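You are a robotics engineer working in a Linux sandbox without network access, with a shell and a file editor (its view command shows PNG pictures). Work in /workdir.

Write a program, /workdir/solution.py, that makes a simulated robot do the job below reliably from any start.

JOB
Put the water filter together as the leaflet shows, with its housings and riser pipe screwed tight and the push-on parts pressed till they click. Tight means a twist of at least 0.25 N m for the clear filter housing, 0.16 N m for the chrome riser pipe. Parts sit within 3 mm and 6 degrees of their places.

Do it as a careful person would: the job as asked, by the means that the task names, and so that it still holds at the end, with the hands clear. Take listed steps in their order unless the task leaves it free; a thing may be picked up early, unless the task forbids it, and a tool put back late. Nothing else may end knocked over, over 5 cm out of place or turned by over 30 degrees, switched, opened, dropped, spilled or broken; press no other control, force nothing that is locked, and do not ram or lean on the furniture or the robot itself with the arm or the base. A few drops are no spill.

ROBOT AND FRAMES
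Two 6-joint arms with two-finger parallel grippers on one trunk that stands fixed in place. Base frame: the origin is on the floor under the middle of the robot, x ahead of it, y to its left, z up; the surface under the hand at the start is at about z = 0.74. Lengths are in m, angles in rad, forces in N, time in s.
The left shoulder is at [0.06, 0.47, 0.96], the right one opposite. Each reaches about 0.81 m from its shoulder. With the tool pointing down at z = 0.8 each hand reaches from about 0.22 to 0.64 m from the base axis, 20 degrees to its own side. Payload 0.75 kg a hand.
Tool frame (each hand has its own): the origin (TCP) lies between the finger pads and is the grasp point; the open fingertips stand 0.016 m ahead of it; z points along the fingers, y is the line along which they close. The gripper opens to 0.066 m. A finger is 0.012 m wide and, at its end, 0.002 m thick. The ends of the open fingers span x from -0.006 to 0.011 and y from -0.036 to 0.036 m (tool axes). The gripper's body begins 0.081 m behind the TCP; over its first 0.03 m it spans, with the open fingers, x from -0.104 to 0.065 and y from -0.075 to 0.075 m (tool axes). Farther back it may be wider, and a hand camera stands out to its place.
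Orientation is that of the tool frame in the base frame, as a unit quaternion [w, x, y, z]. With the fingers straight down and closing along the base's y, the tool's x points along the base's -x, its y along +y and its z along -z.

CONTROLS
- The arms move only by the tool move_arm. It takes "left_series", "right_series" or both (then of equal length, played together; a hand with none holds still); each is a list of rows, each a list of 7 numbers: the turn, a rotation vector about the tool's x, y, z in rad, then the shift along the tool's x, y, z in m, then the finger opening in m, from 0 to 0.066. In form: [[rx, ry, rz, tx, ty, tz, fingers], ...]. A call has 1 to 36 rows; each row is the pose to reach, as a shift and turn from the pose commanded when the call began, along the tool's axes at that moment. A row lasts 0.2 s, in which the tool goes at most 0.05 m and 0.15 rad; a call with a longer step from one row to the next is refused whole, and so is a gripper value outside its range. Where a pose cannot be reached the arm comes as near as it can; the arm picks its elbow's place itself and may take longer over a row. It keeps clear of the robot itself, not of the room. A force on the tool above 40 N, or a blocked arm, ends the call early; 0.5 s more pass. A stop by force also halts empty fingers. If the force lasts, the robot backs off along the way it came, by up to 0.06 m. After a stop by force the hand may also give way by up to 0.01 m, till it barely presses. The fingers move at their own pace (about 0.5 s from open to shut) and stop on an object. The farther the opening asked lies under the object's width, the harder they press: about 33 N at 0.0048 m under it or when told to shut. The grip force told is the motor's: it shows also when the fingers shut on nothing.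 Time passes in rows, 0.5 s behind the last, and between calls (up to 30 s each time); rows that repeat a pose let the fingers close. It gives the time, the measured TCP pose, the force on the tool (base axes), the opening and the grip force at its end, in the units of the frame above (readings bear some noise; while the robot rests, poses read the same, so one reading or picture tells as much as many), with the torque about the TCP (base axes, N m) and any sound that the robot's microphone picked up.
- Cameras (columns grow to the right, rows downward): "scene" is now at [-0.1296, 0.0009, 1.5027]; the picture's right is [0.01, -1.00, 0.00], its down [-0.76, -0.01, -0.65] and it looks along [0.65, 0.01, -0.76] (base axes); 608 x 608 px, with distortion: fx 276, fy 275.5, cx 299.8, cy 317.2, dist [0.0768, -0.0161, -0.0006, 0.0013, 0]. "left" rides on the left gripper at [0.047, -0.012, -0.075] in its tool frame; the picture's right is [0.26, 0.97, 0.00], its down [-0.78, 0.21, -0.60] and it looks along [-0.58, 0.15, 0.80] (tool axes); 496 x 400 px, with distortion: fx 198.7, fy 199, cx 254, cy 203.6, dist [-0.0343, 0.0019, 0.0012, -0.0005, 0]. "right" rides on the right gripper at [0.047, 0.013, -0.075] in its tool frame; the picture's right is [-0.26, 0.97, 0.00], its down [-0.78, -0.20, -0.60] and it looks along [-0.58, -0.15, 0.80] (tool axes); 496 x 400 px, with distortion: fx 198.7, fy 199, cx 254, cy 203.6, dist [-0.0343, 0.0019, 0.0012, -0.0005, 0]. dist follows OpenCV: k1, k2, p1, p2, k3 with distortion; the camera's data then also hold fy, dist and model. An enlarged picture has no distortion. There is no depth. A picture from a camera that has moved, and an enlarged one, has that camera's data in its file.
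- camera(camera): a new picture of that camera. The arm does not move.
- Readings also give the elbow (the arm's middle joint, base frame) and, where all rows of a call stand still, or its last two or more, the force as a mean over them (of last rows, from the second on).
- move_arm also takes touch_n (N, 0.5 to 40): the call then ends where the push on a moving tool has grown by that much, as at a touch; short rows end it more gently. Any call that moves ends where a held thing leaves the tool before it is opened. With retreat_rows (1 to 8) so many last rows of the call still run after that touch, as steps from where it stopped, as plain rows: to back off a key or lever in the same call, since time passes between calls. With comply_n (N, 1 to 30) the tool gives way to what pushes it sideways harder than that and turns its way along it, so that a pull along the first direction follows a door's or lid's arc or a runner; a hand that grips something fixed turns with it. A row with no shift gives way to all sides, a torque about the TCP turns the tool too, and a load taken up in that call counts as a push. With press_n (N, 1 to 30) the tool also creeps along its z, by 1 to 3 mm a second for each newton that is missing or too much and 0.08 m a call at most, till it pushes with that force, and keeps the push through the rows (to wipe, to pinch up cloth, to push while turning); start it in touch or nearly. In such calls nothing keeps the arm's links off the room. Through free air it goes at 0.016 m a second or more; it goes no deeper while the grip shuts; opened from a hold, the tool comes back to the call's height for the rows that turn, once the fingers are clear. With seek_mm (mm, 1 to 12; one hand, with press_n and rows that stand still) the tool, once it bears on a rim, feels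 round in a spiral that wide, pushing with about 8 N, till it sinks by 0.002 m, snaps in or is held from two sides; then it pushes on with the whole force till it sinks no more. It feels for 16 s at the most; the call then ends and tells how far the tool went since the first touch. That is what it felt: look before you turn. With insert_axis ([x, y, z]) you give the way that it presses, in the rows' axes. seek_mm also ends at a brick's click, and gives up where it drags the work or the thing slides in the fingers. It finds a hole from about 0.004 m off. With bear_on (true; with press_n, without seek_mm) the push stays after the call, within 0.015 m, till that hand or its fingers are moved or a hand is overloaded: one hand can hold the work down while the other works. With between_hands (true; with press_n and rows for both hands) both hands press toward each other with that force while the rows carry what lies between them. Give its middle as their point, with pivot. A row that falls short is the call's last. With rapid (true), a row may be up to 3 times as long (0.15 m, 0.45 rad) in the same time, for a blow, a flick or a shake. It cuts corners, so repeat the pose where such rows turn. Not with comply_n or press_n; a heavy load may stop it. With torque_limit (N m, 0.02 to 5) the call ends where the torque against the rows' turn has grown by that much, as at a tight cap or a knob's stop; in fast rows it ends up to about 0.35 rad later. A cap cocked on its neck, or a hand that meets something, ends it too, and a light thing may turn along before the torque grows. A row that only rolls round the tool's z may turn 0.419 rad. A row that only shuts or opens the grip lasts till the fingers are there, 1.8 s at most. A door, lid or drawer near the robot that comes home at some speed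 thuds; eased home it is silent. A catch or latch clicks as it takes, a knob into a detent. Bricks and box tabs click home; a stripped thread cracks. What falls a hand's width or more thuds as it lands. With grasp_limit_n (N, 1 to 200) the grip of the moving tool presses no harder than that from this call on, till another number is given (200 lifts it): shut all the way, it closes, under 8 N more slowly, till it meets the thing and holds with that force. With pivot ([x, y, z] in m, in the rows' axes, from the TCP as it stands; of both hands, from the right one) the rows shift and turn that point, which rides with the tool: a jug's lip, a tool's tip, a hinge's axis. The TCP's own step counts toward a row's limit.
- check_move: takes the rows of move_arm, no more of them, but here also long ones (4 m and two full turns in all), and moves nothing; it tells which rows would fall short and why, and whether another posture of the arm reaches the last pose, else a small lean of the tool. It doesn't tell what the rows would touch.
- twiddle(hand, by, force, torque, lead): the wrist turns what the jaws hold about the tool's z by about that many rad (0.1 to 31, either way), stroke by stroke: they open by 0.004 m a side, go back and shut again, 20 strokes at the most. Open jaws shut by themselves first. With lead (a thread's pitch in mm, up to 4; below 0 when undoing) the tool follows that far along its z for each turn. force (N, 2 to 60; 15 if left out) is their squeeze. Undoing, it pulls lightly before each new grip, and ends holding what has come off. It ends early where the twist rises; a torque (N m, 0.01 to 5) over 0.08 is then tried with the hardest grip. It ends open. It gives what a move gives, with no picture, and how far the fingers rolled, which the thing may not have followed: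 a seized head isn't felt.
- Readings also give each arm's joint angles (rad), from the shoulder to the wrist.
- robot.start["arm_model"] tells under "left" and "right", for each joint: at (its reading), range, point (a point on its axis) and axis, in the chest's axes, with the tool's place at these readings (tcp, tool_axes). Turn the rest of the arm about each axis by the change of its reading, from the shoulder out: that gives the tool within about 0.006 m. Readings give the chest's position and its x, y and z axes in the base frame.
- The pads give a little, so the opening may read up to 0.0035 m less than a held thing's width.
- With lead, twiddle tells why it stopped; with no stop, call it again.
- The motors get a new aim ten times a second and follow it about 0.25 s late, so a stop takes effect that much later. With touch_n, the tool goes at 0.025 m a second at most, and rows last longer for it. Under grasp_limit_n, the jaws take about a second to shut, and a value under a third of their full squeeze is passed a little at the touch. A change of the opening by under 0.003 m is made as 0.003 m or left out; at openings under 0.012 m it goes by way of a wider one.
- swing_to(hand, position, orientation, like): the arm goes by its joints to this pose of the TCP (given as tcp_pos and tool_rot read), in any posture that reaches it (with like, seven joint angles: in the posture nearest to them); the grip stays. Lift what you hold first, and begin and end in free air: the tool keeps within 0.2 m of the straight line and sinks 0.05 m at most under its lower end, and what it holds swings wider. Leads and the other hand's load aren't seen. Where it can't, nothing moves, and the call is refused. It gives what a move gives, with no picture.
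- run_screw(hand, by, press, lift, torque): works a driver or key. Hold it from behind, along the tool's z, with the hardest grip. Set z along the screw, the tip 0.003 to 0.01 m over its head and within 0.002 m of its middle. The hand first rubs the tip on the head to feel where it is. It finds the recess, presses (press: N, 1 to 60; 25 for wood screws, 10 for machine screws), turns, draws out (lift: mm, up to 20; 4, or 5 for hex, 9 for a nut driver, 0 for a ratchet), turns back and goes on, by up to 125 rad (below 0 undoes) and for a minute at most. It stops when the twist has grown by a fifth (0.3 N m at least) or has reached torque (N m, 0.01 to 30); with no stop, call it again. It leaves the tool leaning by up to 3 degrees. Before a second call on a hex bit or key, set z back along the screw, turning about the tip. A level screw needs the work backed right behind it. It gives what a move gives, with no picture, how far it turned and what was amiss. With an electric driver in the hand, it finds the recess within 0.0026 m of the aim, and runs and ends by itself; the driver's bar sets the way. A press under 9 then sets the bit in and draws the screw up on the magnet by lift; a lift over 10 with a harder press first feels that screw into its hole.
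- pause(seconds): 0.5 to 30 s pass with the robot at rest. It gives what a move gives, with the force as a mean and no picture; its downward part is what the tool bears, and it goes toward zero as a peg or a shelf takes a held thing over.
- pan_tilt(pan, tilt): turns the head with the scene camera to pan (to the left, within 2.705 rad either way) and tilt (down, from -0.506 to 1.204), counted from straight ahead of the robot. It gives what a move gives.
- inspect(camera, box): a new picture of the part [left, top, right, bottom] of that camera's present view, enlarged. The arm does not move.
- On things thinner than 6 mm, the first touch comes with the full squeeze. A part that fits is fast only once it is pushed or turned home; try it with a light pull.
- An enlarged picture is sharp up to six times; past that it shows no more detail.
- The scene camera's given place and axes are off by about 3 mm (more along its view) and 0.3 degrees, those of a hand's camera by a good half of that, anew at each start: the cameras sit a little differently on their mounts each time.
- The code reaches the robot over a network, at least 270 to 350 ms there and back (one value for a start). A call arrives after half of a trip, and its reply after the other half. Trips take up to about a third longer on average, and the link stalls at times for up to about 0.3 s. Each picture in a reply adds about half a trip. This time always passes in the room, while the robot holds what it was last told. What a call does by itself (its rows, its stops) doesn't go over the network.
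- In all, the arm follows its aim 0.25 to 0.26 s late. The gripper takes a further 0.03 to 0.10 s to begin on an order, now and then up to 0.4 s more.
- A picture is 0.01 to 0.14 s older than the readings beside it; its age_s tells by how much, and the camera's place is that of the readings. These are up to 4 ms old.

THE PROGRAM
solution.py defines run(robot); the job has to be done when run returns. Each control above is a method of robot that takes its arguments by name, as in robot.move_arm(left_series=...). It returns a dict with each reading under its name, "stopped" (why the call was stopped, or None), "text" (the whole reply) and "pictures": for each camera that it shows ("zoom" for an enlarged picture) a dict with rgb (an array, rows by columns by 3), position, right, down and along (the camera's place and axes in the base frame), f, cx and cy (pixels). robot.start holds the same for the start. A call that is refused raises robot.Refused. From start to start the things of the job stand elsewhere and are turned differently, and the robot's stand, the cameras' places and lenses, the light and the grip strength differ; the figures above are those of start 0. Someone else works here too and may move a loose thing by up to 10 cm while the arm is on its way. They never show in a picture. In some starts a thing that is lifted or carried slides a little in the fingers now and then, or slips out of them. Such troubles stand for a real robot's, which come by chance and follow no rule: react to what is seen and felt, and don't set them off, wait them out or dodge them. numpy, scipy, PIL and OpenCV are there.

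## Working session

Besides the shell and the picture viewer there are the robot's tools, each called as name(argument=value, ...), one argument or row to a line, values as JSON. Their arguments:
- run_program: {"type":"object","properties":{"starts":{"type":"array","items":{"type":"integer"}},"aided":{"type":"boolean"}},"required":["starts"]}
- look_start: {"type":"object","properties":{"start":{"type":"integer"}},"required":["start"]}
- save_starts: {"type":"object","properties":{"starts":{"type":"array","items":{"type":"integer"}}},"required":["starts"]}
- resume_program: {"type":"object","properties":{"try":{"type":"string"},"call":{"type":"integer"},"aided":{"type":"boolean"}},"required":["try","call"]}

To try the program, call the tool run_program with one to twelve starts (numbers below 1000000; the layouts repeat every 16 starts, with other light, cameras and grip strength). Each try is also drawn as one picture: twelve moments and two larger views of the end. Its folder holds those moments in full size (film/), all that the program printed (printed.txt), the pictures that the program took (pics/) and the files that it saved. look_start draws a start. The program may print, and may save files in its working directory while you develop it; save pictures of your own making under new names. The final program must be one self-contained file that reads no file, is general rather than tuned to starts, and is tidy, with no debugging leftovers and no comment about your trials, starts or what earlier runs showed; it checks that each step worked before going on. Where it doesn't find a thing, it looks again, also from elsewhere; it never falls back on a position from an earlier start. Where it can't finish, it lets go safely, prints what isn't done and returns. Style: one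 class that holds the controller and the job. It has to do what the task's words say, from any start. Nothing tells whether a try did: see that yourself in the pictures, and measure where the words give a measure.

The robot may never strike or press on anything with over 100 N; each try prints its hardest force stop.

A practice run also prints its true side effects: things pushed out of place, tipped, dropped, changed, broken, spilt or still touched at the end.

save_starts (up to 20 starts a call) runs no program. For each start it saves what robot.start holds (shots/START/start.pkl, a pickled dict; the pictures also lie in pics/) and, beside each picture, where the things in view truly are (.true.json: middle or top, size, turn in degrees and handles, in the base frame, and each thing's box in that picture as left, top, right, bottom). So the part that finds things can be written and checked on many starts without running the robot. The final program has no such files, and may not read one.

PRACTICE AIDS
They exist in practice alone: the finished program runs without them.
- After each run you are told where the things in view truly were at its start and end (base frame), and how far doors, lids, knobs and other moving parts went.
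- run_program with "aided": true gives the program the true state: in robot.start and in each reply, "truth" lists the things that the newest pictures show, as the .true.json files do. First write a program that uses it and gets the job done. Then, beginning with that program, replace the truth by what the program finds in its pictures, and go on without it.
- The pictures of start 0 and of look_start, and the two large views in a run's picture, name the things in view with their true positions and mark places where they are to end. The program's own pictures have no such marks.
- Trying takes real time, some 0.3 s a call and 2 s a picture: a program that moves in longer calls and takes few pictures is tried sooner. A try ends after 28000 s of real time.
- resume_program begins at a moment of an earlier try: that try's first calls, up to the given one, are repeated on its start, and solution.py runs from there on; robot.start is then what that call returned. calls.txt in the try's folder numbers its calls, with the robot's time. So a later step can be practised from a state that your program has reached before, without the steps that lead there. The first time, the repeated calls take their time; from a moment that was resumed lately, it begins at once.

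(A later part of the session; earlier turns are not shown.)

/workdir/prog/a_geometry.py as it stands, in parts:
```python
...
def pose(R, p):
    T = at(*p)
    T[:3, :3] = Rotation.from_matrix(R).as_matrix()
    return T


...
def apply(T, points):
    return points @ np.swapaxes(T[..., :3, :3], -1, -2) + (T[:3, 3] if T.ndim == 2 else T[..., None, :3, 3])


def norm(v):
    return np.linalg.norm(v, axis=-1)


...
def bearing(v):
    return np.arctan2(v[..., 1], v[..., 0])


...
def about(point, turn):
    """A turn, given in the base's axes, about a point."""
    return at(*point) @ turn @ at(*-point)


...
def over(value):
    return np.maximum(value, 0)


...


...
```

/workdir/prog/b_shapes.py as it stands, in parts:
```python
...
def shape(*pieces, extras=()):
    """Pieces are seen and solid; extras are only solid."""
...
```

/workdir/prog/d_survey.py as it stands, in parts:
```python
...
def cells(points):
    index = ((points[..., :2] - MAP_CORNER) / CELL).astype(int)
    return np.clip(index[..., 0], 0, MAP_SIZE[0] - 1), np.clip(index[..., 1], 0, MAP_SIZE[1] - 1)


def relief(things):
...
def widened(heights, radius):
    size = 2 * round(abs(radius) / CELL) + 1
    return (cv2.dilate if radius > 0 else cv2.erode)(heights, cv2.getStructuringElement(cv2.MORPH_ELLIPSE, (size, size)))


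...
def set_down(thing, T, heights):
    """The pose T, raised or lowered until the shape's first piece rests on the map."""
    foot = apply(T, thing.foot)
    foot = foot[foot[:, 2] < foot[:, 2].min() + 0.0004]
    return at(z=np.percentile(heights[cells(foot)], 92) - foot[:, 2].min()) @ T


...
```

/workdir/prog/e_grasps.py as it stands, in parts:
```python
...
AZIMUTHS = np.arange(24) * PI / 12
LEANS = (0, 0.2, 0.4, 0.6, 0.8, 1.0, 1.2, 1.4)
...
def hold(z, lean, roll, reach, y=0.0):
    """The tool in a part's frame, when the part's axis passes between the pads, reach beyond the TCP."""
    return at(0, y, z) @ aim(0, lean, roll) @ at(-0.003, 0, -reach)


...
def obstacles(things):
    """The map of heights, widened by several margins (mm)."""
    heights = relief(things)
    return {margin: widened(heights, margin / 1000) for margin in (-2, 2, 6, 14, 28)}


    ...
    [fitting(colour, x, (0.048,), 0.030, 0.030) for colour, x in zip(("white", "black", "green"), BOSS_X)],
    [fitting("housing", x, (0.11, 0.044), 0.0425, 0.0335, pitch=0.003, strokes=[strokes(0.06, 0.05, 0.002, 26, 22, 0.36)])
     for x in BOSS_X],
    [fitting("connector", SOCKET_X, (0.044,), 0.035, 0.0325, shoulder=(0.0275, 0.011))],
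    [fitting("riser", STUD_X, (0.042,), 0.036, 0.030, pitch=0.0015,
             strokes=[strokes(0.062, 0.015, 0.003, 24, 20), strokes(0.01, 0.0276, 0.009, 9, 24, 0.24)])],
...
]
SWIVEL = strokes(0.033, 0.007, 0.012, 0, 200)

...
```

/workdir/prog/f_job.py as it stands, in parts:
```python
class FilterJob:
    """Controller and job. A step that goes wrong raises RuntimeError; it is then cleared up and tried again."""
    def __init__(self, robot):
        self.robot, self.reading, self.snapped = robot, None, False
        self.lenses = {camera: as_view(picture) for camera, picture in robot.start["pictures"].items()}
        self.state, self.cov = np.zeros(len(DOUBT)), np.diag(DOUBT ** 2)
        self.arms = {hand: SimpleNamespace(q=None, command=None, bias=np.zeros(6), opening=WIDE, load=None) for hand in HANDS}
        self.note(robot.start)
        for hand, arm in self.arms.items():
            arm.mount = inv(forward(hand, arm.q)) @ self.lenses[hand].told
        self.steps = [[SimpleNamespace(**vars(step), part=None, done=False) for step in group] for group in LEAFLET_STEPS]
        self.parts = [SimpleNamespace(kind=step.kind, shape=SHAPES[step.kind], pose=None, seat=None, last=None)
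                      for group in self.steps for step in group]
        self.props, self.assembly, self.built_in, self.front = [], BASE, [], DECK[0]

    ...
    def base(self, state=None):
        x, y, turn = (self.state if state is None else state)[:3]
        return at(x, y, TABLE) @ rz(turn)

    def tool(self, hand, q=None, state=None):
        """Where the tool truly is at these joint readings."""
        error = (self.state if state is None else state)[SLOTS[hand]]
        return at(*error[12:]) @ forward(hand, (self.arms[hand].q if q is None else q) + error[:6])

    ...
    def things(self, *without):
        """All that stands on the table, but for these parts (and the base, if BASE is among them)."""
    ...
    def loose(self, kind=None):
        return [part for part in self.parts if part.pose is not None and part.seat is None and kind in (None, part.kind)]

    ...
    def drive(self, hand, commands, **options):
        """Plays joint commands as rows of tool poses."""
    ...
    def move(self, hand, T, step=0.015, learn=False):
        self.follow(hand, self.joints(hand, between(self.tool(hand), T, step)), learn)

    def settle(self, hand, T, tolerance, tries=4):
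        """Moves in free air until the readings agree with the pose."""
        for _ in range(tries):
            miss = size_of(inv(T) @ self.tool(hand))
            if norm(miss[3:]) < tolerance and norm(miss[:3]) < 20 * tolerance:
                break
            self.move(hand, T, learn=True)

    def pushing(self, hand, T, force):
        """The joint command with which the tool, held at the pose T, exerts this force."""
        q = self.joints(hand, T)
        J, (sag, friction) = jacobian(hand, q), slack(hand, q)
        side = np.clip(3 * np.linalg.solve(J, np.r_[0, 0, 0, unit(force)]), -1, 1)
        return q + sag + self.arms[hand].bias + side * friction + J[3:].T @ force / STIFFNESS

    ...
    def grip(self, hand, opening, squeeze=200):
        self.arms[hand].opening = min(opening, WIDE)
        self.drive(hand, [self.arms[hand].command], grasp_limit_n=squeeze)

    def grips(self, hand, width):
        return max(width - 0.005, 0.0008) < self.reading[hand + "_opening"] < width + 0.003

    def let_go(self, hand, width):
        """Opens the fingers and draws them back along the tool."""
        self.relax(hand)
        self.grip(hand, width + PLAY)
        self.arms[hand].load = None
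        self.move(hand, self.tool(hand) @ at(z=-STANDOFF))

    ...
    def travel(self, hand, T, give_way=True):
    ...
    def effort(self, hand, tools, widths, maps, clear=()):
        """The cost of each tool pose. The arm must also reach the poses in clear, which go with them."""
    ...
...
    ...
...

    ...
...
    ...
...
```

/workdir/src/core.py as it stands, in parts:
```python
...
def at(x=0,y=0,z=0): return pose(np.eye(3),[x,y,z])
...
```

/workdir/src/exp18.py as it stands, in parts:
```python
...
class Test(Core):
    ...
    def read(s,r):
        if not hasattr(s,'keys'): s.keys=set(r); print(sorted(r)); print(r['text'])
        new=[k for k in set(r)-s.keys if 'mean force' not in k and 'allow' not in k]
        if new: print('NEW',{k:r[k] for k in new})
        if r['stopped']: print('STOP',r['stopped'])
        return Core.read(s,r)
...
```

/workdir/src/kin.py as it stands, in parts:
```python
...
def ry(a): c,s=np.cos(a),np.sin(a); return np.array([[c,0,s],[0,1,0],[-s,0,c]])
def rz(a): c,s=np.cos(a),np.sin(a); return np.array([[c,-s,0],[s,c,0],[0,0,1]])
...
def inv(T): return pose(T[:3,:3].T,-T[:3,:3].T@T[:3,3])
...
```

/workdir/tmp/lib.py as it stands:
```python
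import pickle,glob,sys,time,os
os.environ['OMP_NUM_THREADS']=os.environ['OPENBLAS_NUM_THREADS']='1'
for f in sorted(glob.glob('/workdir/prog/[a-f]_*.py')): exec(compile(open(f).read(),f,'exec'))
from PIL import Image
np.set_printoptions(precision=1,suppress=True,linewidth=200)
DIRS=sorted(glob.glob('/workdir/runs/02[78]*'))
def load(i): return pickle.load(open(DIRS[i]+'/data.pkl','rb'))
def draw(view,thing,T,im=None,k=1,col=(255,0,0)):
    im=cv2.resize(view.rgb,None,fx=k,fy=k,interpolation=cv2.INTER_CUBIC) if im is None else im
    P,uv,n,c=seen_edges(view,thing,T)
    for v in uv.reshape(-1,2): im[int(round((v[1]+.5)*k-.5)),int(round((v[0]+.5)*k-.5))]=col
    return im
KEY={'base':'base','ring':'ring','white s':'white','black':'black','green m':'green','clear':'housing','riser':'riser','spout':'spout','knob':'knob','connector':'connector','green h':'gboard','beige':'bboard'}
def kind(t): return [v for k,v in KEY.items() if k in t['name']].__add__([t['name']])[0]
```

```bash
            if arm.load and not any(arm.load.part is other for other in without):
                loads.append(SimpleNamespace(shape=arm.load.part.shape, pose=self.tool(hand) @ inv(arm.load.grasp)))
        for view in views:
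            view.hides = blocker(view.pose[:3, 3], heights, arms, loads)
        return views

    def sight(self, view):
        """Finds the base in a picture, and learns from it where the base, the camera and its arm truly are."""
        self.cov += np.diag(DRIFT ** 2)
        view.pose, view.play, view.on_base, base = self.camera_pose(view, self.state), 1e-5, None, self.base()
        self.screen([view], BASE, *self.built_in)
        centre = apply(base, self.assembly.centre)
        H = np.transpose([size_of(about(-centre, view.pose @ inv(self.camera_pose(view, state)) @ self.base(state) @ inv(base)))
                          for state in self.state + 1e-6 * np.eye(len(DOUBT))]) / 1e-6
        spread = H @ self.cov @ H.T
        found = track([view], self.assembly, base, 3 * spread + resting_prior(0.001, 0.001, 0.003, 0.003))
        if found.quality < 0.27 or found.count < 25:
            return False
        total = spread + 4 * found.cov + resting_prior(0.0002, 0.0002, 0.001, 0.001)
        total *= max(1.0, found.offset @ inv(total) @ found.offset / 25)
        gain = self.cov @ H.T @ inv(total)
        self.state, self.cov = self.state + gain @ found.offset, self.cov - gain @ total @ gain.T
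        view.on_base = inv(found.pose) @ view.pose
        return True

    def views_of_seat(self, point, size):
        """Pictures from all the cameras that face a point of the base, each placed by the base that it shows."""
        views = [self.picture(camera, point, size) for camera in ("scene", *HANDS)
                 if camera == "scene" or self.faces(camera, point, 0)]
        if not any([self.sight(view) for view in views]):
            raise RuntimeError("the base isn't where it was")
        for view in views:
            placed = view.on_base is not None
            view.pose = self.base() @ view.on_base if placed else self.camera_pose(view, self.state)
            view.play = 0.00015 if placed else 0.0015
        return views

    def faces(self, hand, point, border):
        view = self.present_view(hand)
        u, v = project(view, point) / view.rgb.shape[1::-1]
        return 0 < apply(inv(view.pose), point)[2] < 0.55 and border < u < 1 - border and border < v < 1 - 7 * border

    def look(self, hand, point, distance, turns=(-0.5, 0, 0.5), leans=(0.3, 0.6, 0.9), rolls=(0, PI)):
        """Points a hand's camera at a point, from the easiest of these directions that has a free view."""
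        arm, maps = self.arms[hand], obstacles(self.things())
        turn, lean, roll, farther = grid(turns, leans, rolls, (1, 1.2, 1.45, 1.8)).T
        spot = apply(arm.mount, distance * farther[:, None] * unit(np.array([0, -0.55, 1])))
        tools = at(*point) @ aim(bearing(point - SHOULDER[hand]) + turn, lean, roll) @ at(*-spot.T)
        cost = self.effort(hand, tools, WIDE, maps) + 3 * farther + 100 * over(0.9 - apply(tools, FINGERS)[..., 2].min(1))
        cost += 0.2 * np.nan_to_num(abs(self.joints(hand, tools) - arm.q).max(1))
        for k in np.flatnonzero(cost < np.inf):
            eye = apply(tools[k], arm.mount[:3, 3])
            cost[k] += 3 * blocker(eye, maps[6], [], [])(point[None] + 0.045 * unit(eye - point))[0]
        if cost.min() < np.inf:
            arm.opening = WIDE
            self.travel(hand, tools[cost.argmin()])
        return cost.min() < np.inf

    def calibrate(self, hand):
        centre, seen = apply(self.base(), 0.04 * UP), 0
        for turn, lean, roll in ((0, 0.3, 0), (0.7, 0.7, 0), (0.5, 0.6, 1.3), (-0.5, 0.6, -1.3), (-0.7, 0.7, 0), (0, 0.8, 2.5)):
            if self.look(hand, centre, 0.2, (turn, turn / 2), (lean, lean + 0.2), (roll,)):
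                seen += self.sight(self.picture(hand, centre, 0.6))
        self.park(hand)
        if seen < 3:
            raise RuntimeError(f"the {hand} hand's camera didn't find the base")

    # ------------------------------------------------------------ finding things

    def paints_of(self, view):
        """A picture's paints, without the things that are known."""
        paints = paints_in(view.rgb, white_in(view.rgb))
        for thing in self.things(GREEN_BOARD, BEIGE_BOARD):
            strike_out(view, paints, thing.shape, thing.pose)
        return paints

    def survey_table(self):
        """Finds the table's edge, the leaflet, the base and the boards. Gives the plan view that shows them."""
        for hand in HANDS:
            self.park(hand)
        plan = plan_view([self.picture("scene", np.array([x, y, TABLE]), size) for x, y, size in TILES])
        paints = paints_in(plan.rgb, white_in(plan.rgb))
        rows = np.flatnonzero(paints["wood"].mean(1) > 80).max() - 22
        plan.rgb, plan.camera, paints = plan.rgb[:rows], "scene", {name: paint[:rows] for name, paint in paints.items()}
        self.front, self.props = on_level(plan, np.array([0, rows]), TABLE)[0], []
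        for thing in (LEAFLET, GREEN_BOARD, BEIGE_BOARD):
            score, T = locate_large(plan, paints, thing, 0.6)
            if score > 0.9:
                self.props.append(SimpleNamespace(shape=thing, pose=T))
                strike_out(plan, paints, thing, T)
        if not self.state.any() or not self.sight(self.picture("scene", self.base()[:3, 3], 0.4)):
            paints = paints_in(plan.rgb, white_in(plan.rgb))
            score, T = locate_large(plan, paints, self.assembly, PI)
            if score < 1.2:
                raise RuntimeError("the base isn't found")
            self.shift_base(T, 0.01)
            self.sight(self.picture("scene", T[:3, 3], 0.4))
        return plan

    def shift_base(self, T, doubt):
        self.state[:3] = *T[:2, 3], bearing(T[:3, 0])
        self.cov[:3, :3] += np.diag([doubt, doubt, 4 * doubt]) ** 2

    def find(self, part, view, paints):
        """Looks for a part where its paint shows in the view, and checks each such place with a second camera."""
        best, heights = (0.0, None), relief(self.things())
        seeds = patches(view, paints, part.shape, 4) + ([] if part.last is None else [project(view, part.last)])
        for seed in seeds:
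            if best[0] > SURE or not in_frame(view, seed):
                continue
            point = on_level(view, seed, TABLE + 0.03)
            camera = nearest_hand(point) if view.camera == "scene" else "scene"
            if camera != "scene" and not self.faces(camera, point, 0.08):
                self.look(camera, point, 0.33)
            second = self.screen([self.picture(camera, point, 2 * part.shape.radius + 0.1)])
            best = max(best, locate([view] + second, paints, part.kind, seed, heights), key=lambda match: match[0])
        if best[0] > PLAUSIBLE:
            part.pose = best[1]
            strike_out(view, paints, part.shape, part.pose)

    def survey(self):
        """Checks the loose parts that are known, and looks for the others: from above, then from the hands."""
        plan = self.survey_table()
        for part in self.loose():
            found = track(self.screen([plan], part), part.shape, part.pose, resting_prior(0.002, 0.001, 0.01, 0.03))
            if found.quality < 0.33:
                part.pose, part.last = None, apply(part.pose, part.shape.centre)
        plan.hides, paints = None, self.paints_of(plan)
        missing = sorted((part for part in self.parts if part.pose is None), key=lambda part: list(SHAPES).index(part.kind))
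        for part in missing:
            self.find(part, plan, paints)
        for hand, (x, y) in product(HANDS, ((0.45, 0), (0.42, 0.3), (0.65, 0.2), (0.3, 0.1))):
            missing, point = [part for part in missing if part.pose is None], np.array([x, -y * SIDE[hand], TABLE])
            if missing and self.look(hand, point, 0.33, leans=(0.2, 0.5)):
                view = self.screen([self.picture(hand, point, 0.5)])[0]
                paints = self.paints_of(view)
                for part in missing:
                    self.find(part, view, paints)

    # ------------------------------------------------------------ planning

    def grasp_costs(self, kind, T, maps, rise=0.05, hands=HANDS):
        """For each hand, the cost of each grasp on a part at the pose T, from where it is also to rise."""
        poses, widths, _ = grasps(kind)
        tools = T @ poses
        return {hand: self.effort(hand, tools, widths[:, None], maps, (tools @ at(z=-STANDOFF), at(z=rise) @ tools))
                for hand in hands}

    def seat_costs(self, step, maps):
        z = step.rest if step.strokes else max(step.seat, step.rest - 0.003) if step.shoulder else step.rest
        return self.grasp_costs(step.kind, self.base() @ at(step.x, 0, z), maps, step.stops[0] + 0.02 - z)

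    def spots(self, part, maps, hands):
        """A few level and free places on the table, within easy reach of these hands."""
        places = grid(np.arange(self.front + 0.05, 0.7, 0.015), np.arange(-0.5, 0.5, 0.015), [0])
        places[:, 2] = maps[-2][cells(places)]
        level = np.isclose(maps[2], TABLE) | (abs(maps[2] - TABLE - 0.008) < 0.0015)
        room = np.minimum(*[cv2.distanceTransform(np.uint8(area), cv2.DIST_L2, 5)[cells(places)] * CELL + slack
                            for area, slack in ((level, 0.02), (maps[2] < TABLE + 0.013, 0))]) - part.shape.radius
        cost = np.where(room > 0.015, -2 * np.minimum(room, 0.07), np.inf)
        cost += np.max([abs(norm(places[:, :2] - SHOULDER[hand][:2]) - 0.4) for hand in hands], 0)
        chosen = []
        while len(chosen) < 3 and cost.min() < np.inf:
            chosen.append(places[cost.argmin()])
            cost[norm(places - chosen[-1]) < 0.07] = np.inf
        return chosen

    def plan(self, step, part, detour):
        """The best way to take a part to its seat, or else, by way of detour, to a place from where it can get there."""
        kind, maps = part.kind, obstacles(self.things(part))
        places, plans = self.seat_costs(step, maps), []
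        flips = [np.eye(4)] + [at(z=0.08) @ rx(PI)] * (HOLDS[kind] is CARTRIDGE_HOLDS)
        for T in part.pose @ np.array(flips):
            picks = self.grasp_costs(kind, T, maps)
            plans.append(SimpleNamespace(**best_pair(kind, picks, places, True), start=T, rest=None))
            hands = {min(HANDS, key=lambda hand: costs[hand].min()) for costs in (picks, places)}
            if not detour or min(picks[hand].min() for hand in HANDS) == np.inf:
                continue
            for spot, (turn, span, _) in product(self.spots(part, maps, hands), RESTS[kind]):
                for heading in np.arange(0, max(span, 0.1), PI / 6):
                    rest = at(*spot) @ rz(heading) @ laid(part.shape, turn)
                    there = self.grasp_costs(kind, rest, maps, hands=hands)
                    first = best_pair(kind, picks, there, False)
                    first["cost"] += best_pair(kind, there, places, True)["cost"] + 1 + (abs(turn[2, 2]) < 0.5)
                    plans.append(SimpleNamespace(**first, start=T, rest=rest))
        best = min(plans, key=lambda plan: plan.cost)
        best.step, best.part = step, part
        return best

    def next_plan(self, steps):
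        """The best move for any of these steps; seats far from the hand go first, so that it needn't reach over others."""
        def order(plan):
            return plan.cost - 15 * norm(apply(self.base(), np.array([plan.step.x, 0, 0])) - SHOULDER[plan.hand])

        plans = [self.plan(step, part, False) for step in steps for part in self.loose(step.kind)]
        if not plans:
            raise RuntimeError(f"the {steps[0].kind} isn't found")
        if min(plan.cost for plan in plans) > 6:
            plans = [self.plan(step, part, True) for step in steps[:1] for part in self.loose(step.kind)] + plans
        best = min(plans, key=order)
        if best.cost == np.inf:
            raise RuntimeError(f"no grasp takes the {best.part.kind} to its seat")
        return best

    # ------------------------------------------------------------ handling

    def take(self, plan):
        """Picks the part up. Gives False if it lies too far from where the plan expects it."""
        hand, part, arm = plan.hand, plan.part, self.arms[plan.hand]
        arm.opening = min(plan.width + PLAY, WIDE)
        self.travel(hand, plan.start @ plan.grasp @ at(z=-STANDOFF))
        centre = apply(plan.start, part.shape.centre)
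        views = self.screen([self.picture(camera, centre, 2 * part.shape.radius + 0.07) for camera in (hand, "scene")], part)
        views[0].play = 0.0003
        found = track(views, part.shape, plan.start, resting_prior(0.007, 0.003, 0.05, 0.1))
        if found.quality < 0.3:
            part.pose, part.last = None, centre
            raise RuntimeError(f"the {part.kind} isn't where it was")
        part.pose, T = found.pose, found.pose @ plan.grasp
        if norm(found.offset[3:]) > 0.012 or norm(found.offset[:3]) > 0.25:
            return False
        self.settle(hand, T @ at(z=-0.03), 0.0012)
        self.move(hand, T, 0.008)
        self.grip(hand, 0)
        grasp = inv(part.pose) @ self.tool(hand)
        grasp = grasp @ at(y=(inv(grasp) @ plan.grasp)[1, 3])
        arm.load, part.pose, part.last = SimpleNamespace(part=part, grasp=grasp, width=plan.width), None, centre
        if self.grips(hand, plan.width):
            self.move(hand, at(z=0.04) @ self.tool(hand), 0.01)
        if not self.grips(hand, plan.width):
            raise RuntimeError(f"the {part.kind} isn't in the fingers")
        return True

    def measure_load(self, hand, views, slip):
        """Finds how the part sits in the fingers, where it may have slid by about slip. Gives its pose."""
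        load, tool = self.arms[hand].load, self.tool(hand)
        T = tool @ inv(load.grasp)
        load.part.last = apply(T, load.part.shape.centre)
        if not self.grips(hand, load.width):
            raise RuntimeError(f"the {load.part.kind} has left the fingers")
        spread = np.kron(np.eye(2), tool[:3, :3])
        spread[3:, :3] = np.cross(tool[:3, :3].T, load.part.last - tool[:3, 3]).T
        spread *= np.array([0.01, 0.01, 0.01, 0.001, 0.001, 0.001]) + slip * np.array([4, 25, 4, 1, 0.25, 1])
        found = track(self.screen(views, load.part), load.part.shape, T, spread @ spread.T)
        if found.quality < 0.22:
            raise RuntimeError(f"the {load.part.kind} can't be made out in the fingers")
        load.grasp = inv(found.pose) @ tool
        return found.pose

    def put_down(self, hand, rest):
        load = self.arms[hand].load
        self.travel(hand, at(z=0.03) @ rest @ load.grasp)
        centre = apply(at(z=0.03) @ rest, load.part.shape.centre)
        self.measure_load(hand, [self.picture(camera, centre, 0.16) for camera in (hand, "scene")], 0.004)
        self.settle(hand, at(z=0.012) @ rest @ load.grasp, 0.0015)
        self.move(hand, at(z=-0.001) @ rest @ load.grasp, 0.004)
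        load.part.pose = rest
        self.let_go(hand, load.width)

    def insert(self, hand, step, spin):
        """Brings the held part over its seat, lines it up by sight and lowers it."""
        load, slip = self.arms[hand].load, 0.004

        def seat(z):
            return self.base() @ at(step.x, 0, z) @ rz(spin)

        self.look(OTHER[hand], seat(step.stops[-1])[:3, 3], 0.36, leans=(0.7, 1.0))
        self.travel(hand, seat(step.stops[0] + 0.02) @ load.grasp)
        for attempt in range(4):
            for z in [step.stops[0] + 0.02] * (attempt == 0) + [stop + 0.007 for stop in step.stops[-1 if attempt else 0:]]:
                for _ in range(4):
                    self.settle(hand, seat(z) @ load.grasp, 0.0007)
                    expected = self.tool(hand) @ inv(load.grasp)
                    views = self.views_of_seat(seat(z)[:3, 3], 0.2)
                    change, slip = size_of(inv(expected) @ self.measure_load(hand, views, slip)), 0.001
                    if z > step.stops[-1] + 0.01 or (norm(change[3:]) < 0.001 and norm(change[:2]) < 0.03):
                        break
                self.settle(hand, seat(z) @ load.grasp, 0.0005 if z < step.stops[-1] + 0.01 else 0.0015)
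            if self.lower(hand, step, seat(0)):
                load.part.seat = at(step.x, 0, step.rest) @ rz(spin)
                return
            self.move(hand, at(z=0.012) @ self.tool(hand), 0.004)
            slip = 0.002
        raise RuntimeError(f"the {step.kind} doesn't go on its seat")

    def lower(self, hand, step, seat):
        """Lowers the held part the last bit, and presses it if it is a push fit. Gives whether it went in."""
        grasp = self.arms[hand].load.grasp
        self.snapped = False
        self.move(hand, at(z=step.rest) @ seat @ grasp, 0.003)
        if step.kind == "ring":
            return True
        for newtons in (4, 9, 14, 19, 22) if step.shoulder else (3, 7):
            self.press(hand, at(z=step.seat if step.shoulder else step.rest) @ seat @ grasp, newtons)
            height = (self.tool(hand) @ inv(grasp))[2, 3] - TABLE - step.rest
            if self.snapped or (height < 0.0025 and not step.shoulder) or (height > 0.003 and newtons > 5):
                break
        self.relax(hand)
        return self.snapped or height <= 0.003

    def push_home(self, step):
        """Presses a push-on part with the fingertips on its shoulder."""
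        (z, width), part = step.shoulder, step.part
        maps, options = obstacles(self.things(part)), []
        for hand, lean, roll in product(HANDS, LEANS[:6], (0, PI)):
            grasp = rz(AZIMUTHS) @ hold(z + 0.003 * np.sin(lean), lean, roll, 0.016) @ at(-0.002 * np.cos(roll) * (lean > 0))
            tools = part.pose @ grasp
            cost = self.effort(hand, tools, width, maps, (tools @ at(z=-STANDOFF),)) + 2 * lean
            options.append((cost.min(), hand, tools[cost.argmin()]))
        cost, hand, T = min(options, key=lambda option: option[0])
        if cost == np.inf:
            raise RuntimeError(f"no hand reaches the {part.kind} to press it")
        self.arms[hand].opening, self.snapped = width + PLAY if width else 0, False
        self.travel(hand, T @ at(z=-STANDOFF))
        self.views_of_seat(part.pose[:3, 3], 0.2)
        self.settle(hand, at(z=0.004) @ T @ at(z=-0.02 * bool(width)), 0.001)
        self.settle(hand, at(z=0.004) @ T, 0.001, 2)
        self.grip(hand, 0)
        self.move(hand, T, 0.002)
        for newtons in (10, 18, 24, 29, 33):
            if not self.snapped:
                self.press(hand, at(z=-0.002) @ T, newtons)
        self.relax(hand)
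        self.grip(hand, width + PLAY if width else 0)
        self.move(hand, at(z=0.004) @ self.tool(hand), 0.004)
        self.move(hand, self.tool(hand) @ at(z=-STANDOFF))

    def plan_strokes(self, part, how):
        """The hand, the grasp and the range of headings that turn a part best."""
        maps, options = obstacles(self.things(part)), []
        foot = at(*part.pose[:3, 3])
        for hand, lean, roll in product(HANDS, LEANS[:7], (0, PI)):
            grasp = hold(how.z, lean, roll, how.reach)
            if in_gripper(apply(inv(grasp), part.shape.hull), how.width + 0.003, 0.001 * (how.width > 0.02)).any():
                continue
            headings = bearing(foot[:3, 3] - SHOULDER[hand]) + np.arange(-27, 28) * 0.1
            tools = foot @ rz(headings) @ grasp
            costs = self.effort(hand, tools, how.width, maps, (tools @ at(z=-STANDOFF),))
            costs[1:][abs(np.diff(self.joints(hand, tools), axis=0)).max(1) > 0.3] = np.inf
            cost, first, last = best_stretch(costs, (3, 5, 7, 10, 14, 18, 24, 32, 44))
            options.append((cost + lean, hand, grasp, headings[first], headings[last]))
        cost, *best = min(options, key=lambda option: option[0])
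        if cost == np.inf:
            raise RuntimeError(f"no hand has room to turn the {part.kind}")
        return best

    def twist(self, hand):
        """The clockwise torque about the vertical that the hand exerts, from the part of it along the tool."""
        along = self.tool(hand)[:3, 2]
        return (along @ self.reading[hand + "_moment"] + 0.03) / along[2]

    def turn(self, step, how, angle):
        """Turns a fitted part clockwise by angle, stroke by stroke. Gives whether it ended tight."""
        part, sense, left, tight = step.part, np.sign(angle), abs(angle), False
        hand, grasp, first, last = self.plan_strokes(part, how)
        start = last if sense > 0 else first

        def tools(turned):
            return at(*apply(self.base(), part.seat[:3, 3])) @ rz(start - sense * turned) @ grasp

        self.arms[hand].opening = min(how.width + PLAY + 0.004, WIDE)
        self.travel(hand, tools(0) @ at(z=-STANDOFF))
        self.views_of_seat(part.pose[:3, 3], 0.2)
        self.settle(hand, tools(0) @ at(z=-0.035), 0.002)
        self.move(hand, tools(0), 0.01)
        while True:
            self.settle(hand, tools(0), 0.0012, 2)
            self.grip(hand, 0, how.squeeze)
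            if not self.grips(hand, how.width):
                raise RuntimeError(f"the {part.kind} isn't between the fingers")
            span = min(left, last - first)
            arc = np.linspace(0, span, int(span / 0.11) + 2)
            for piece in np.array_split(arc[1:], int(span / 0.8) + 1 if how.tight else 1):
                self.follow(hand, self.joints(hand, at(z=-step.pitch * sense * piece / 2 / PI) @ tools(piece)))
                tight = bool(how.tight) and self.twist(hand) > how.tight
                if tight:
                    break
            left -= piece[-1]
            part.seat = rz(0) @ part.seat @ rz(-sense * piece[-1])
            part.seat[2, 3] = max(part.seat[2, 3] - step.pitch * sense * piece[-1] / 2 / PI, step.seat)
            if tight or left < 0.02:
                self.let_go(hand, how.width)
                return tight
            self.relax(hand)
            self.grip(hand, how.width + PLAY + 0.004)
            self.follow(hand, self.joints(hand, tools(arc[-2::-1])), learn=True)

    def check(self, step, z):
        """Finds a part on its seat, with its foot near the height z. Gives its pose on the base."""
        part = step.part
        part.seat[2, 3] = z
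        T = self.base() @ part.seat
        views = self.screen(self.views_of_seat(apply(T, part.shape.centre / 2), 0.2), part)
        found = track(views, part.shape, self.base() @ part.seat, resting_prior(0.002, 0.003, 0.04, 0.15))
        seat = inv(self.base()) @ found.pose
        if found.quality < 0.25 or norm(seat[:2, 3] - [step.x, 0]) > 0.0028 or seat[2, 2] < np.cos(0.09):
            raise RuntimeError(f"the {part.kind} isn't on its seat")
        return seat

    def secure(self, step):
        """Screws, presses or swivels a part that has been put on, and checks that it is home."""
        part = step.part
        if step.strokes:
            self.check(step, part.seat[2, 3])
            for how in step.strokes:
                if self.turn(step, how, how.angle) != bool(how.tight):
                    raise RuntimeError(f"the {part.kind} doesn't get tight")
        if step.shoulder and not self.snapped:
            self.check(step, step.rest)
            self.push_home(step)
        for _ in range(4):
            seat = self.check(step, step.seat)
            askew = bearing(seat[:3, 0]) if part.kind == "spout" else 0
            if abs(askew) < 0.045:
                break
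            part.seat = at(step.x, 0, step.seat) @ rz(askew)
            self.turn(step, SWIVEL, askew + 2 * PI * (askew < -PI / 2))
        if abs(seat[2, 3] - step.seat) > 0.0025 or abs(askew) > 0.09:
            raise RuntimeError(f"the {part.kind} isn't home")
        if step.strokes:
            self.built_in.append(part)
            self.assembly = shape(*self.assembly.pieces, *[moved(piece, part.seat) for piece in part.shape.pieces])
        step.done = True

    # ------------------------------------------------------------ the job

    def advance(self, steps):
        """Makes one move toward these steps."""
        for step in steps:
            if step.part:
                return self.secure(step)
        plan = self.next_plan(steps)
        if not self.take(plan):
            return
        if plan.rest is not None:
            return self.put_down(plan.hand, plan.rest @ rz(plan.spin))
        self.insert(plan.hand, plan.step, plan.spin)
        plan.step.part = plan.part
        self.let_go(plan.hand, plan.width)
        self.secure(plan.step)

    def clear_up(self):
        """After a mishap: puts down what is held, gets the hands clear and finds out where things are."""
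        for hand, arm in self.arms.items():
            if arm.load and self.grips(hand, arm.load.width):
                self.set_aside(hand)
            elif arm.load or arm.opening == 0:
                self.let_go(hand, max(self.reading[hand + "_opening"], arm.load.width if arm.load else 0))
        for step in sum(self.steps, []):
            if step.part and not step.done:
                try:
                    self.check(step, step.part.seat[2, 3])
                except RuntimeError:
                    step.part.last = apply(self.base() @ step.part.seat, step.part.shape.centre)
                    step.part.pose = step.part.seat = None
                    step.part = None

    def set_aside(self, hand):
        """Puts the held part down on a free place."""
        load, maps, options = self.arms[hand].load, obstacles(self.things()), []
        for spot, (turn, span, likely) in product(self.spots(load.part, maps, [hand]), RESTS[load.part.kind]):
            spins = rz(AZIMUTHS if load.part.kind != "spout" else np.zeros(1))
            rests = (at(*spot) @ rz(AZIMUTHS[:, None]) @ laid(load.part.shape, turn) @ spins).reshape(-1, 4, 4)
            tools = rests @ load.grasp
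            cost = self.effort(hand, tools, load.width, maps, (tools @ at(z=-STANDOFF),)) + (span > 0) + 20 * (1 - likely)
            options.append((cost.min(), rests[cost.argmin()]))
        self.put_down(hand, min(options, key=lambda option: option[0])[1])

    def prepare(self):
        for hand in HANDS:
            self.resync(hand)
        self.survey_table()
        for hand in HANDS:
            self.calibrate(hand)
        self.survey()

    def run(self):
        mishaps, ready, lost = 0, False, False
        while mishaps < 14:
            steps = next(([step for step in group if not step.done] for group in self.steps
                          if not all(step.done for step in group)), None)
            if steps is None:
                break
            try:
                if not ready:
                    self.prepare()
                    ready = True
                elif lost:
                    self.clear_up()
                    self.survey()
                lost = False
                self.advance(steps)
            except (RuntimeError, self.robot.Refused) as mishap:
                print(f"Trying again: {mishap}.")
                mishaps, lost = mishaps + 1, True
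        self.finish()

    def finish(self):
        try:
            self.clear_up()
            for hand in HANDS:
                self.park(hand)
        except (RuntimeError, self.robot.Refused) as mishap:
            print(f"Could not get the hands clear: {mishap}.")
        undone = [step.kind for step in sum(self.steps, []) if not step.done]
        print("Not fitted: " + ", ".join(undone) + "." if undone else "The water filter is assembled.")


def run(robot):
    FilterJob(robot).run()
E
python - <<'E'
s=open('/workdir/prog/e_grasps.py').read()
s=s.replace('''def best_stretch''','''def best_pair(kind, picks, places, on_seat):
    """The best hand and grasp for a pick and a place, and how the part is spun about its axis at the place."""
    poses, widths, costs = grasps(kind)
    spins = (AZIMUTHS - AZIMUTHS[:, None] + PI / 2) % (2 * PI) - PI / 2
    if kind != "spout":
        turning = 0 * spins
    else:
        turning = np.where(on_seat & (spins > -0.6) & (spins < PI + 0.6), 2 + 0.5 * abs(spins), np.inf)
        np.fill_diagonal(turning, 0)
    totals = {hand: (costs + picks[hand])[:, :, None] + places[hand][:, None] + turning for hand in picks if hand in places}
    hand = min(totals, key=lambda hand: totals[hand].min())
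    k, before, after = np.unravel_index(totals[hand].argmin(), totals[hand].shape)
    return {"cost": totals[hand].min(), "hand": hand, "grasp": poses[k, before], "width": widths[k], "spin": spins[before, after]}


def best_stretch''')
s=s.replace('''AZIMUTHS = np''','''STANDOFF, CRUISE = 0.065, 0.86
AZIMUTHS = np''')
s=s.replace('''**{"strokes": (), "shoulder": None, **ways})''','''
                           **{"pitch": 0, "strokes": (), "shoulder": None, **ways})''').replace('seat=seat, \n','seat=seat,\n')
s=s.replace('def strokes(z, width, angle','def strokes(z, width, reach, angle').replace('width=width, angle=angle','width=width, reach=reach, angle=angle')
s=s.replace('strokes(0.06, 0.05, 26,','strokes(0.06, 0.05, 0.002, 26,').replace('strokes(0.062, 0.015, 24, 20)','strokes(0.062, 0.015, 0.003, 24, 20)').replace('strokes(0.009, 0.0276, 9,','strokes(0.01, 0.0276, 0.009, 9,').replace('strokes(0.032, 0.007, 0, 200)','strokes(0.033, 0.007, 0.012, 0, 200)')
s+='''
# The scene camera's enlarged pictures of the table: middle and size. The last one fills the gaps.
TILES = [(0.405, y, 0.42) for y in (0.39, 0.13, -0.13, -0.39)] + [(0.72, y, 0.51) for y in (0.35, 0, -0.35)] + [(0.6, 0, 1.7)]
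PLAUSIBLE, SURE = 1.0, 1.45
'''
open('/workdir/prog/e_grasps.py','w').write(s)
s=open('/workdir/prog/a_geometry.py').read()
s=s.replace('''def over(value)''','''def strides(poses):
    """How many rows of a move each step from one pose to the next takes up."""
    steps = size_of(inv(poses[:-1]) @ poses[1:])
    return np.maximum(norm(steps[:, :3]) / 0.138, norm(steps[:, 3:]) / 0.045)


def over(value)''')
s=s.replace('''def joint_axes''','''def nearest_hand(point):
    return min(HANDS, key=lambda hand: norm(point - SHOULDER[hand]))


def skeleton(hand, q):
    """Points that lie within some centimetres of all of the forearm and the gripper."""
    _, fore, _, tool = links(hand, q)
    gripper = np.array([[0, 0, -20], [0, 0, -150], [0, 55, -85], [0, -55, -85], [-80, 0, -110], [40, 0, -80]]) / 1000
    return np.concatenate([apply(fore, grid([0, 0.1, 0.2, 0.3], [0], [0])), apply(tool, gripper)], -2)


def joint_axes''')
open('/workdir/prog/a_geometry.py','w').write(s)
s=open('/workdir/prog/c_vision.py').read()
s=s.replace('40 if view.dist is None else 1','1 if view is views[-1] else 40')
open('/workdir/prog/c_vision.py','w').write(s)
s=open('/workdir/prog/b_shapes.py').read()
a=s.index('SHAPES = {'); 
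blocks={'ring':s[s.index('    "ring": shape'):s.index('    "white": cartridge')],'cart':s[s.index('    "white": cartridge'):s.index('    "housing": shape')],
'h':s[s.index('    "housing": shape'):s.index('    "connector": shape')],'c':s[s.index('    "connector": shape'):s.index('    "riser": shape')],
'rs':s[s.index('    "riser": shape'):s.index('    "knob": shape')],'k':s[s.index('    "knob": shape'):s.rindex('}')]}
s=s[:a]+'# In the order in which they are looked for: the plainest colours first.\nSHAPES = {\n'+blocks['ring']+blocks['h']+blocks['k']+blocks['c']+'    "green": cartridge("green"), "black": cartridge("black"), "white": cartridge("white"),\n'+blocks['rs']+'}\n'
open('/workdir/prog/b_shapes.py','w').write(s)
E
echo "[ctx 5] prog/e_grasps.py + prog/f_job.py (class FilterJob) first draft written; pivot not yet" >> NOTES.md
```

```text
(no output)
```

```bash
cd /workdir && python - <<'E'
s=open('prog/f_job.py').read()
s=s.replace('''    # ------------------------------------------------------------ the job
''','''    # ------------------------------------------------------------ bringing the base within reach

    def reach_cost(self, bases):
        """How hard it is to get the parts to their seats with the base at each of these poses."""
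        cost = np.zeros(len(bases))
        for step in sum(self.steps, []):
            where = apply(bases, np.array([[step.x, 0, 0]]))[:, 0, :2]
            far = {hand: (over(norm(where - SHOULDER[hand][:2]) - step.reach) / 0.015) ** 2 for hand in HANDS}
            hands = [nearest_hand(part.pose[:3, 3]) for part in self.loose(step.kind)] or HANDS
            cost += np.mean([np.minimum(far[hand], far[OTHER[hand]] + 0.6) for hand in hands], 0)
        return cost

    def plan_drag(self):
        """The first of up to three pivots about the base's ends that are worth making: (the end to pull, angle)."""
        taken = widened(relief(self.things(BASE)), 0.008) > TABLE + 0.002
        taken[:cells(np.array([self.front + 0.005, 0]))[0]] = True
        rim = BASE.hull[(abs(BASE.hull[:, :2]) > [0.153, 0.041]).any(1)][::2]
        states = [(self.reach_cost(self.base()[None])[0], 0, self.base(), None)]
        best = states[0]
        for _ in range(3):
            following = []
            for (_, paid, T, first), end, sense in product(states, (-1, 1), (-1, 1)):
                angles = sense * 0.06 * np.arange(11)
                poses = T @ about(np.array([-end * PIVOT_X, 0, 0]), rz(angles))
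                boss = apply(poses, np.array([[end * BOSS_X[2], 0, 0]]))[:, 0, :2]
                within_reach = np.max([np.cumprod(norm(boss - SHOULDER[hand][:2]) < 0.725) for hand in HANDS], 0)
                overlap = taken[cells(apply(poses, rim))].sum(1)
                possible = np.flatnonzero(within_reach * np.cumprod(overlap <= overlap[0]))[2:]
                following += [(paid + 2.5 + 3 * abs(angle) + left, paid + 2.5 + 3 * abs(angle), U, first or (end, angle))
                              for angle, U, left in zip(angles[possible], poses[possible], self.reach_cost(poses[possible]))]
            states = sorted(following, key=lambda state: state[0])[:40]
            best = min([best] + states, key=lambda state: state[0])
        return best[3]

    def plan_boss_grip(self, end, angle):
        """The hand and the grasp, in the base's frame, for pulling one end round by its boss."""
        maps, options = obstacles(self.things(BASE)), []
        turned = self.base() @ about(np.array([-end * PIVOT_X, 0, 0]), rz(angle))
        for hand, lean, roll in product(HANDS, LEANS[2:6], (0, PI)):
            grasp = at(end * BOSS_X[2]) @ rz(AZIMUTHS) @ hold(0.0395, lean, roll, 0.0104)
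            tools = self.base() @ grasp
            cost = (self.effort(hand, tools, BOSS_WIDTH, maps, (tools @ at(z=-STANDOFF),))
                    + self.effort(hand, turned @ grasp, BOSS_WIDTH, maps) + 3 * abs(np.sin(AZIMUTHS)))
            options.append((cost.min(), hand, grasp[cost.argmin()]))
        cost, *best = min(options, key=lambda option: option[0])
        if cost == np.inf:
            raise RuntimeError("no hand reaches the base to turn it")
        return best

    def drag(self, end, angle):
        """Pivots the base about one end, pulling no harder than it takes."""
        hand, grasp = self.plan_boss_grip(end, angle)
        pivot, boss, before = np.array([-end * PIVOT_X, 0, 0]), np.array([end * BOSS_X[2], 0, 0]), self.base()
        self.arms[hand].opening = BOSS_WIDTH + PLAY + 0.004
        self.travel(hand, before @ grasp @ at(z=-STANDOFF))
        self.views_of_seat(apply(before, boss), 0.25)
        before, turned, newtons = self.base(), 0.0, 7.0
        self.settle(hand, before @ grasp @ at(z=-0.025), 0.001)
        self.move(hand, before @ grasp, 0.008)
        self.grip(hand, 0)
        try:
            while abs(turned) < abs(angle) - 0.015 and newtons < 20 and self.grips(hand, BOSS_WIDTH):
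                T = before @ about(pivot, rz(turned + 0.03 * np.sign(angle)))
                command = self.pushing(hand, T @ grasp, newtons * end * np.sign(angle) * T[:3, 1] + 3 * UP)
                self.drive(hand, np.linspace(self.arms[hand].command, command, 4)[1:])
                now = bearing(end * (apply(inv(before) @ self.tool(hand) @ inv(grasp), boss) - pivot))
                newtons, turned = newtons + np.clip(1.5 - 50 * abs(now - turned), -1.5, 1.5), now
        finally:
            self.shift_base(before @ about(pivot, rz(turned)), 0.006)
            self.let_go(hand, BOSS_WIDTH + 0.004)
        self.views_of_seat(self.base()[:3, 3], 0.4)

    # ------------------------------------------------------------ the job
''')
s=s.replace('''        """Makes one move toward these steps."""
''','''        """Makes one move toward these steps."""
        drag = self.plan_drag() if self.drags < 6 and all(part.seat is None for part in self.parts) else None
        if drag:
            self.drags += 1
            return self.drag(*drag)
''').replace('self.built_in, self.front = [], BASE, [], DECK[0]','self.built_in, self.front, self.drags = [], BASE, [], DECK[0], 0')
s=s.replace("part.seat = rz(0) @ part.seat @ rz","part.seat = part.seat @ rz")
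open('prog/f_job.py','w').write(s)
s=open('prog/e_grasps.py').read()
s=s.replace('{"pitch": 0, ','{"reach": 0.69, "pitch": 0, ').replace('pitch=0.003, ','reach=0.68, pitch=0.003,\n             ').replace('pitch=0.0015,','reach=0.675, pitch=0.0015,')
s=s.replace('SWIVEL =','PIVOT_X, BOSS_WIDTH = 0.145, 0.0426\nSWIVEL =')
open('prog/e_grasps.py','w').write(s)
E
cat > tmp/dry.py <<'E'
exec(open('/workdir/tmp/lib.py').read())
START=pickle.load(open(sorted(glob.glob('/workdir/shots/*/start.pkl'))[0],'rb'))
def desc(G):
    z=G[:3,2]; return 'b%.1f%s'%(np.arccos(np.clip(-z[2],-1,1)),'u' if G[2,0]>0 else 'd')
def setup(i,jit=None):
    D=load(i); J=FilterJob(SimpleNamespace(start=START,Refused=KeyError)); sv=pickle.load(open(f'tmp/sv{i}.pkl','rb')); d=dict(sv)
    J.props=[SimpleNamespace(shape=s,pose=d[k]) for k,s in (('leaflet',LEAFLET),('gboard',GREEN_BOARD),('bboard',BEIGE_BOARD))]
    J.shift_base(d['base'],0); J.front=min(d['gboard'][0,3],d['bboard'][0,3])-.17; H=relief(J.props)
    TR=[t for t in D['truth']]; TR+=list({t['name']:t for v in D['views'] for t in v[2] if t['name'] not in [a['name'] for a in TR]}.values())
    e=(d['base'][:3,3]-[t for t in TR if kind(t)=='base'][0]['centre'])*[1,1,0]; sv=[a for a in sv]
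    for p in J.parts:
        k=[n for n,a in enumerate(sv) if a[0]==p.kind][0]; T=sv.pop(k)[1]; c=apply(T,p.shape.centre); L=[t for t in TR if kind(t)==p.kind]
        if L and p.kind not in('ring','housing'):
            t=L[0]
            if norm(t['centre']+e-c)>.015 or abs(np.degrees(np.arccos(T[2,2]))-t['tilt'])>20:
                R=rz(np.radians(t['yaw']))@ry(np.radians(t['tilt'])); T=at(*(t['centre']+e-apply(R,p.shape.centre)))@R
        p.pose=set_down(p.shape,T,H)
    return J
def dry(J,tag):
    out=[]; t0=time.process_time()
    for n in range(6):
        d=J.plan_drag()
        if not d: break
        try: h,g=J.plan_boss_grip(*d)
        except RuntimeError as e: out.append('DRAGFAIL'); break
        out.append('drag(%d,%.2f,%s)'%(*d,h[0])); J.shift_base(J.base()@about(np.array([-d[0]*PIVOT_X,0,0]),rz(d[1])),0)
    out.append('rc%.1f'%J.reach_cost(J.base()[None])[0])
    for grp in J.steps:
        for n in range(9):
            steps=[s for s in grp if not s.done]
            if not steps: break
            try: p=J.next_plan(steps)
            except RuntimeError as e: out.append('FAIL:'+steps[0].kind); steps[0].done=True; continue
            out.append('%s%s%s%.1f'%(p.part.kind[:3],p.hand[0].upper(),'>' if p.rest is not None else ':',p.cost)+(desc(p.grasp) if '-v' in sys.argv else ''))
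            if p.rest is not None: p.part.pose=p.rest@rz(p.spin); continue
            st=p.step; p.part.seat=at(st.x,0,st.rest)@rz(p.spin); J.things()
            for how in list(st.strokes)+([SWIVEL] if st.kind=='spout' and p.spin else []):
                try: h,g,a,b=J.plan_strokes(p.part,how); out[-1]+='[%s%s %.1f]'%(h[0],desc(g),b-a)
                except RuntimeError: out[-1]+='[FAIL]'
            p.part.seat=at(st.x,0,st.seat); st.done=True
    print(tag,' '.join(out),'%.0fs'%(time.process_time()-t0),flush=True)
if __name__=='__main__':
    for i in [int(a) for a in sys.argv[1:] if a!='-v']: dry(setup(i),i)
E
(python tmp/dry.py 0 1 2 3 4 5 6 7 > tmp/o1 2>&1 & python tmp/dry.py 8 9 10 11 12 13 14 15 > tmp/o2 2>&1; wait); cat tmp/o1 tmp/o2
```

```text
0 rc1.2 rinL:0.5 rinL:0.5 rinL:1.4 blaR:0.2 greR:0.3 whiR:2.5 houL:0.6[lb0.8d 0.7] houL:2.1[lb0.0d 1.4] houL:1.0[lb0.0d 1.4] conR>5.1 conL:2.1 risR:1.9[lb0.0d 1.4][lb0.8d 1.0] spoR:5.9[lb0.0d 4.4] knoR:0.9 6s
1 rc0.6 rinL:1.3 rinL:1.3 rinL:1.3 whiR:0.3 blaR:0.2 greR:0.0 houL:0.6[rb0.0d 1.8] houL:0.6[rb0.4d 1.4] houL:0.6[lb0.6d 1.0] conR>4.3 conL:1.2 risR:1.9[rb0.2d 1.4][rb0.8u 0.7] spoR:2.3 knoR:0.8 5s
2 drag(1,-0.30,r) rc2.1 rinL:1.3 rinL:0.6 rinL>3.5 rinR:1.3 greR:0.3 blaR:0.2 whiR:0.1 houL:1.5[rb0.4d 1.8] houL:0.6[rb0.2d 1.0] houL>2.3 houR:0.6[rb0.8u 0.5] conR:3.1 risR:1.7[rb0.8u 0.3][FAIL] spoR>5.3 spoR:0.6 knoR:1.2 9s
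3 drag(-1,-0.18,r) drag(-1,0.24,r) drag(1,0.48,r) rc3.8 rinL:1.4 rinL:2.0 rinL:1.7 greR:0.6 whiR:0.2 FAIL:black houL:0.4[rb0.4d 1.0] houL:1.3[rb0.2d 1.8] houL:5.7[lb0.6d 0.7] conR:4.4 risR>4.8 risL:0.3[lb0.6d 0.7][lb0.8d 0.5] spoR>4.8 spoL:1.0 knoR>3.0 knoL:1.1 10s
4 drag(-1,0.36,r) rc2.0 rinL:0.6 rinL:0.9 rinL:1.7 whiR:1.0 blaR:0.2 greR:0.2 houL:0.7[lb0.6d 0.5] houL:0.6[rb0.6d 1.4] houL:0.6[rb0.2d 1.8] conR>6.0 conL:2.8 risR:2.2[rb0.2d 1.0][rb0.8d 0.7] spoR:3.5 knoR:0.5 5s
5 drag(-1,-0.30,r) rc1.4 rinL:0.8 rinL:1.3 rinL>4.8 rinR:2.0 blaR:0.2 greR:0.2 whiR:1.3 houL:0.8[rb0.6d 1.0] houL:0.6[lb0.4d 1.4] houL>2.3 houR:0.7[rb1.0u 0.5] conR:5.2 risR:1.7[lb0.2d 1.8][lb0.8u 1.0] spoR:1.7 knoR:1.0 5s
6 rc0.6 rinL:0.4 rinL:0.6 rinL:0.8 whiR:0.2 blaR:0.1 greR:0.1 houL:0.6[rb0.0d 2.4] houL:0.4[lb0.0d 2.4] houL:0.4[lb0.0d 2.4] conR>7.4 conL:3.5 risR:1.7[rb0.2d 1.4][rb0.8d 0.7] spoR:3.1 knoR:0.5 5s
7 rc1.8 rinL:0.5 rinL:0.7 rinL:0.7 greR:0.3 blaR:2.1 whiR>1.4 whiL:0.2 houL:0.6[lb0.4d 1.0] houL:0.4[lb0.0d 1.8] houL:0.4[lb0.0d 1.4] conR>7.1 conL:4.1 risR:1.5[lb0.2u 1.0][lb0.8d 1.4] spoR:3.3 knoR:1.1 6s
8 rc1.4 rinL:0.2 rinL:1.8 rinL>3.5 rinR:1.3 whiR:0.2 blaR:0.2 greR:1.1 houL:1.2[rb0.2d 1.4] houL:0.6[rb0.0d 1.8] houL>2.4 houR:0.6[rb0.6u 0.5] conR:5.2 risR:2.3[rb0.0d 1.0][rb0.8d 1.0] spoR:2.5 knoR:0.5 5s
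9 rc1.2 rinL:1.1 rinL:0.5 rinL:2.6 greR:0.2 blaR:0.1 whiR:0.2 houL:0.6[rb0.2d 1.8] houL:0.5[rb0.0d 1.8] houL>1.8 houR:0.6[rb0.2d 1.4] conR:2.4 risR:1.4[rb0.8u 0.5][rb1.0d 0.3] spoR>3.7 spoR:0.3 knoR:1.1 10s
10 rc2.4 rinL:0.3 rinL:0.5 rinL:0.8 greR:0.6 blaR:0.2 whiR:0.2 houL:0.6[lb0.8d 0.7] houL:4.4[rb0.4d 2.4] houL:3.1[lb0.2d 1.8] conR:2.3 risR>3.5 risL:0.6[lb0.8d 0.5][lb1.0d 0.3] spoR>6.5 spoL:0.4 knoR>3.0 knoL:1.1 12s
11 rc1.2 rinL:0.3 rinL:0.7 rinL:0.8 blaR:0.3 greR:0.2 whiR>1.2 whiL:0.2 houL:0.5[lb0.4u 1.0] houL:0.5[rb0.6d 1.8] houL:3.0[lb0.0u 1.8] conR>4.3 conL:1.2 risR:2.7[rb0.2d 1.4][rb0.8u 0.7] spoR:3.7 knoR:0.8 6s
12 rc1.2 rinL:0.7 rinL:0.2 rinL:2.8 whiR:0.2 blaR:0.2 greR:0.2 houL:0.6[rb0.4d 1.8] houL:0.6[rb0.2d 1.4] houL>3.6 houR:1.0[rb0.8u 0.5] conR:5.8 risR:1.9[lb0.0d 1.4][rb0.8d 1.0] spoR:2.2 knoR:0.9 4s
13 rc0.0 rinL:0.9 rinL:0.5 rinL:1.4 whiR:0.3 blaR:0.2 greR:0.2 houL:1.4[rb0.4d 1.4] houL:0.6[rb0.4d 1.0] houL:0.8[lb0.0d 1.8] conR:4.4 risR>7.2 risL:1.6[lb0.2d 1.8][lb0.8d 1.0] spoR:2.5 knoR:1.0 5s
14 rc0.1 rinL:1.3 rinL:1.3 rinL:1.2 whiR:0.2 blaR:0.1 greR:0.0 houL:1.1[rb0.4d 1.4] houL:0.6[rb0.2d 1.4] houL:1.0[rb0.0d 1.8] conR:4.1 risR:1.6[rb0.0u 1.0][lb0.8d 1.0] spoR:2.5 knoR:0.5 4s
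15 rc2.4 rinL:0.2 rinL:0.5 rinL:0.7 blaR:0.3 whiR:0.2 greR>1.7 greL:0.0 houL:0.6[rb0.4d 1.8] houL:0.5[lb0.0d 2.4] houL:0.7[lb0.0d 1.8] conR:2.9 risR>2.6 risL:0.0[lb0.2u 1.4][lb0.6u 1.0] spoR>5.0 spoL:0.0 knoR>2.4 knoL:0.8 13s
```

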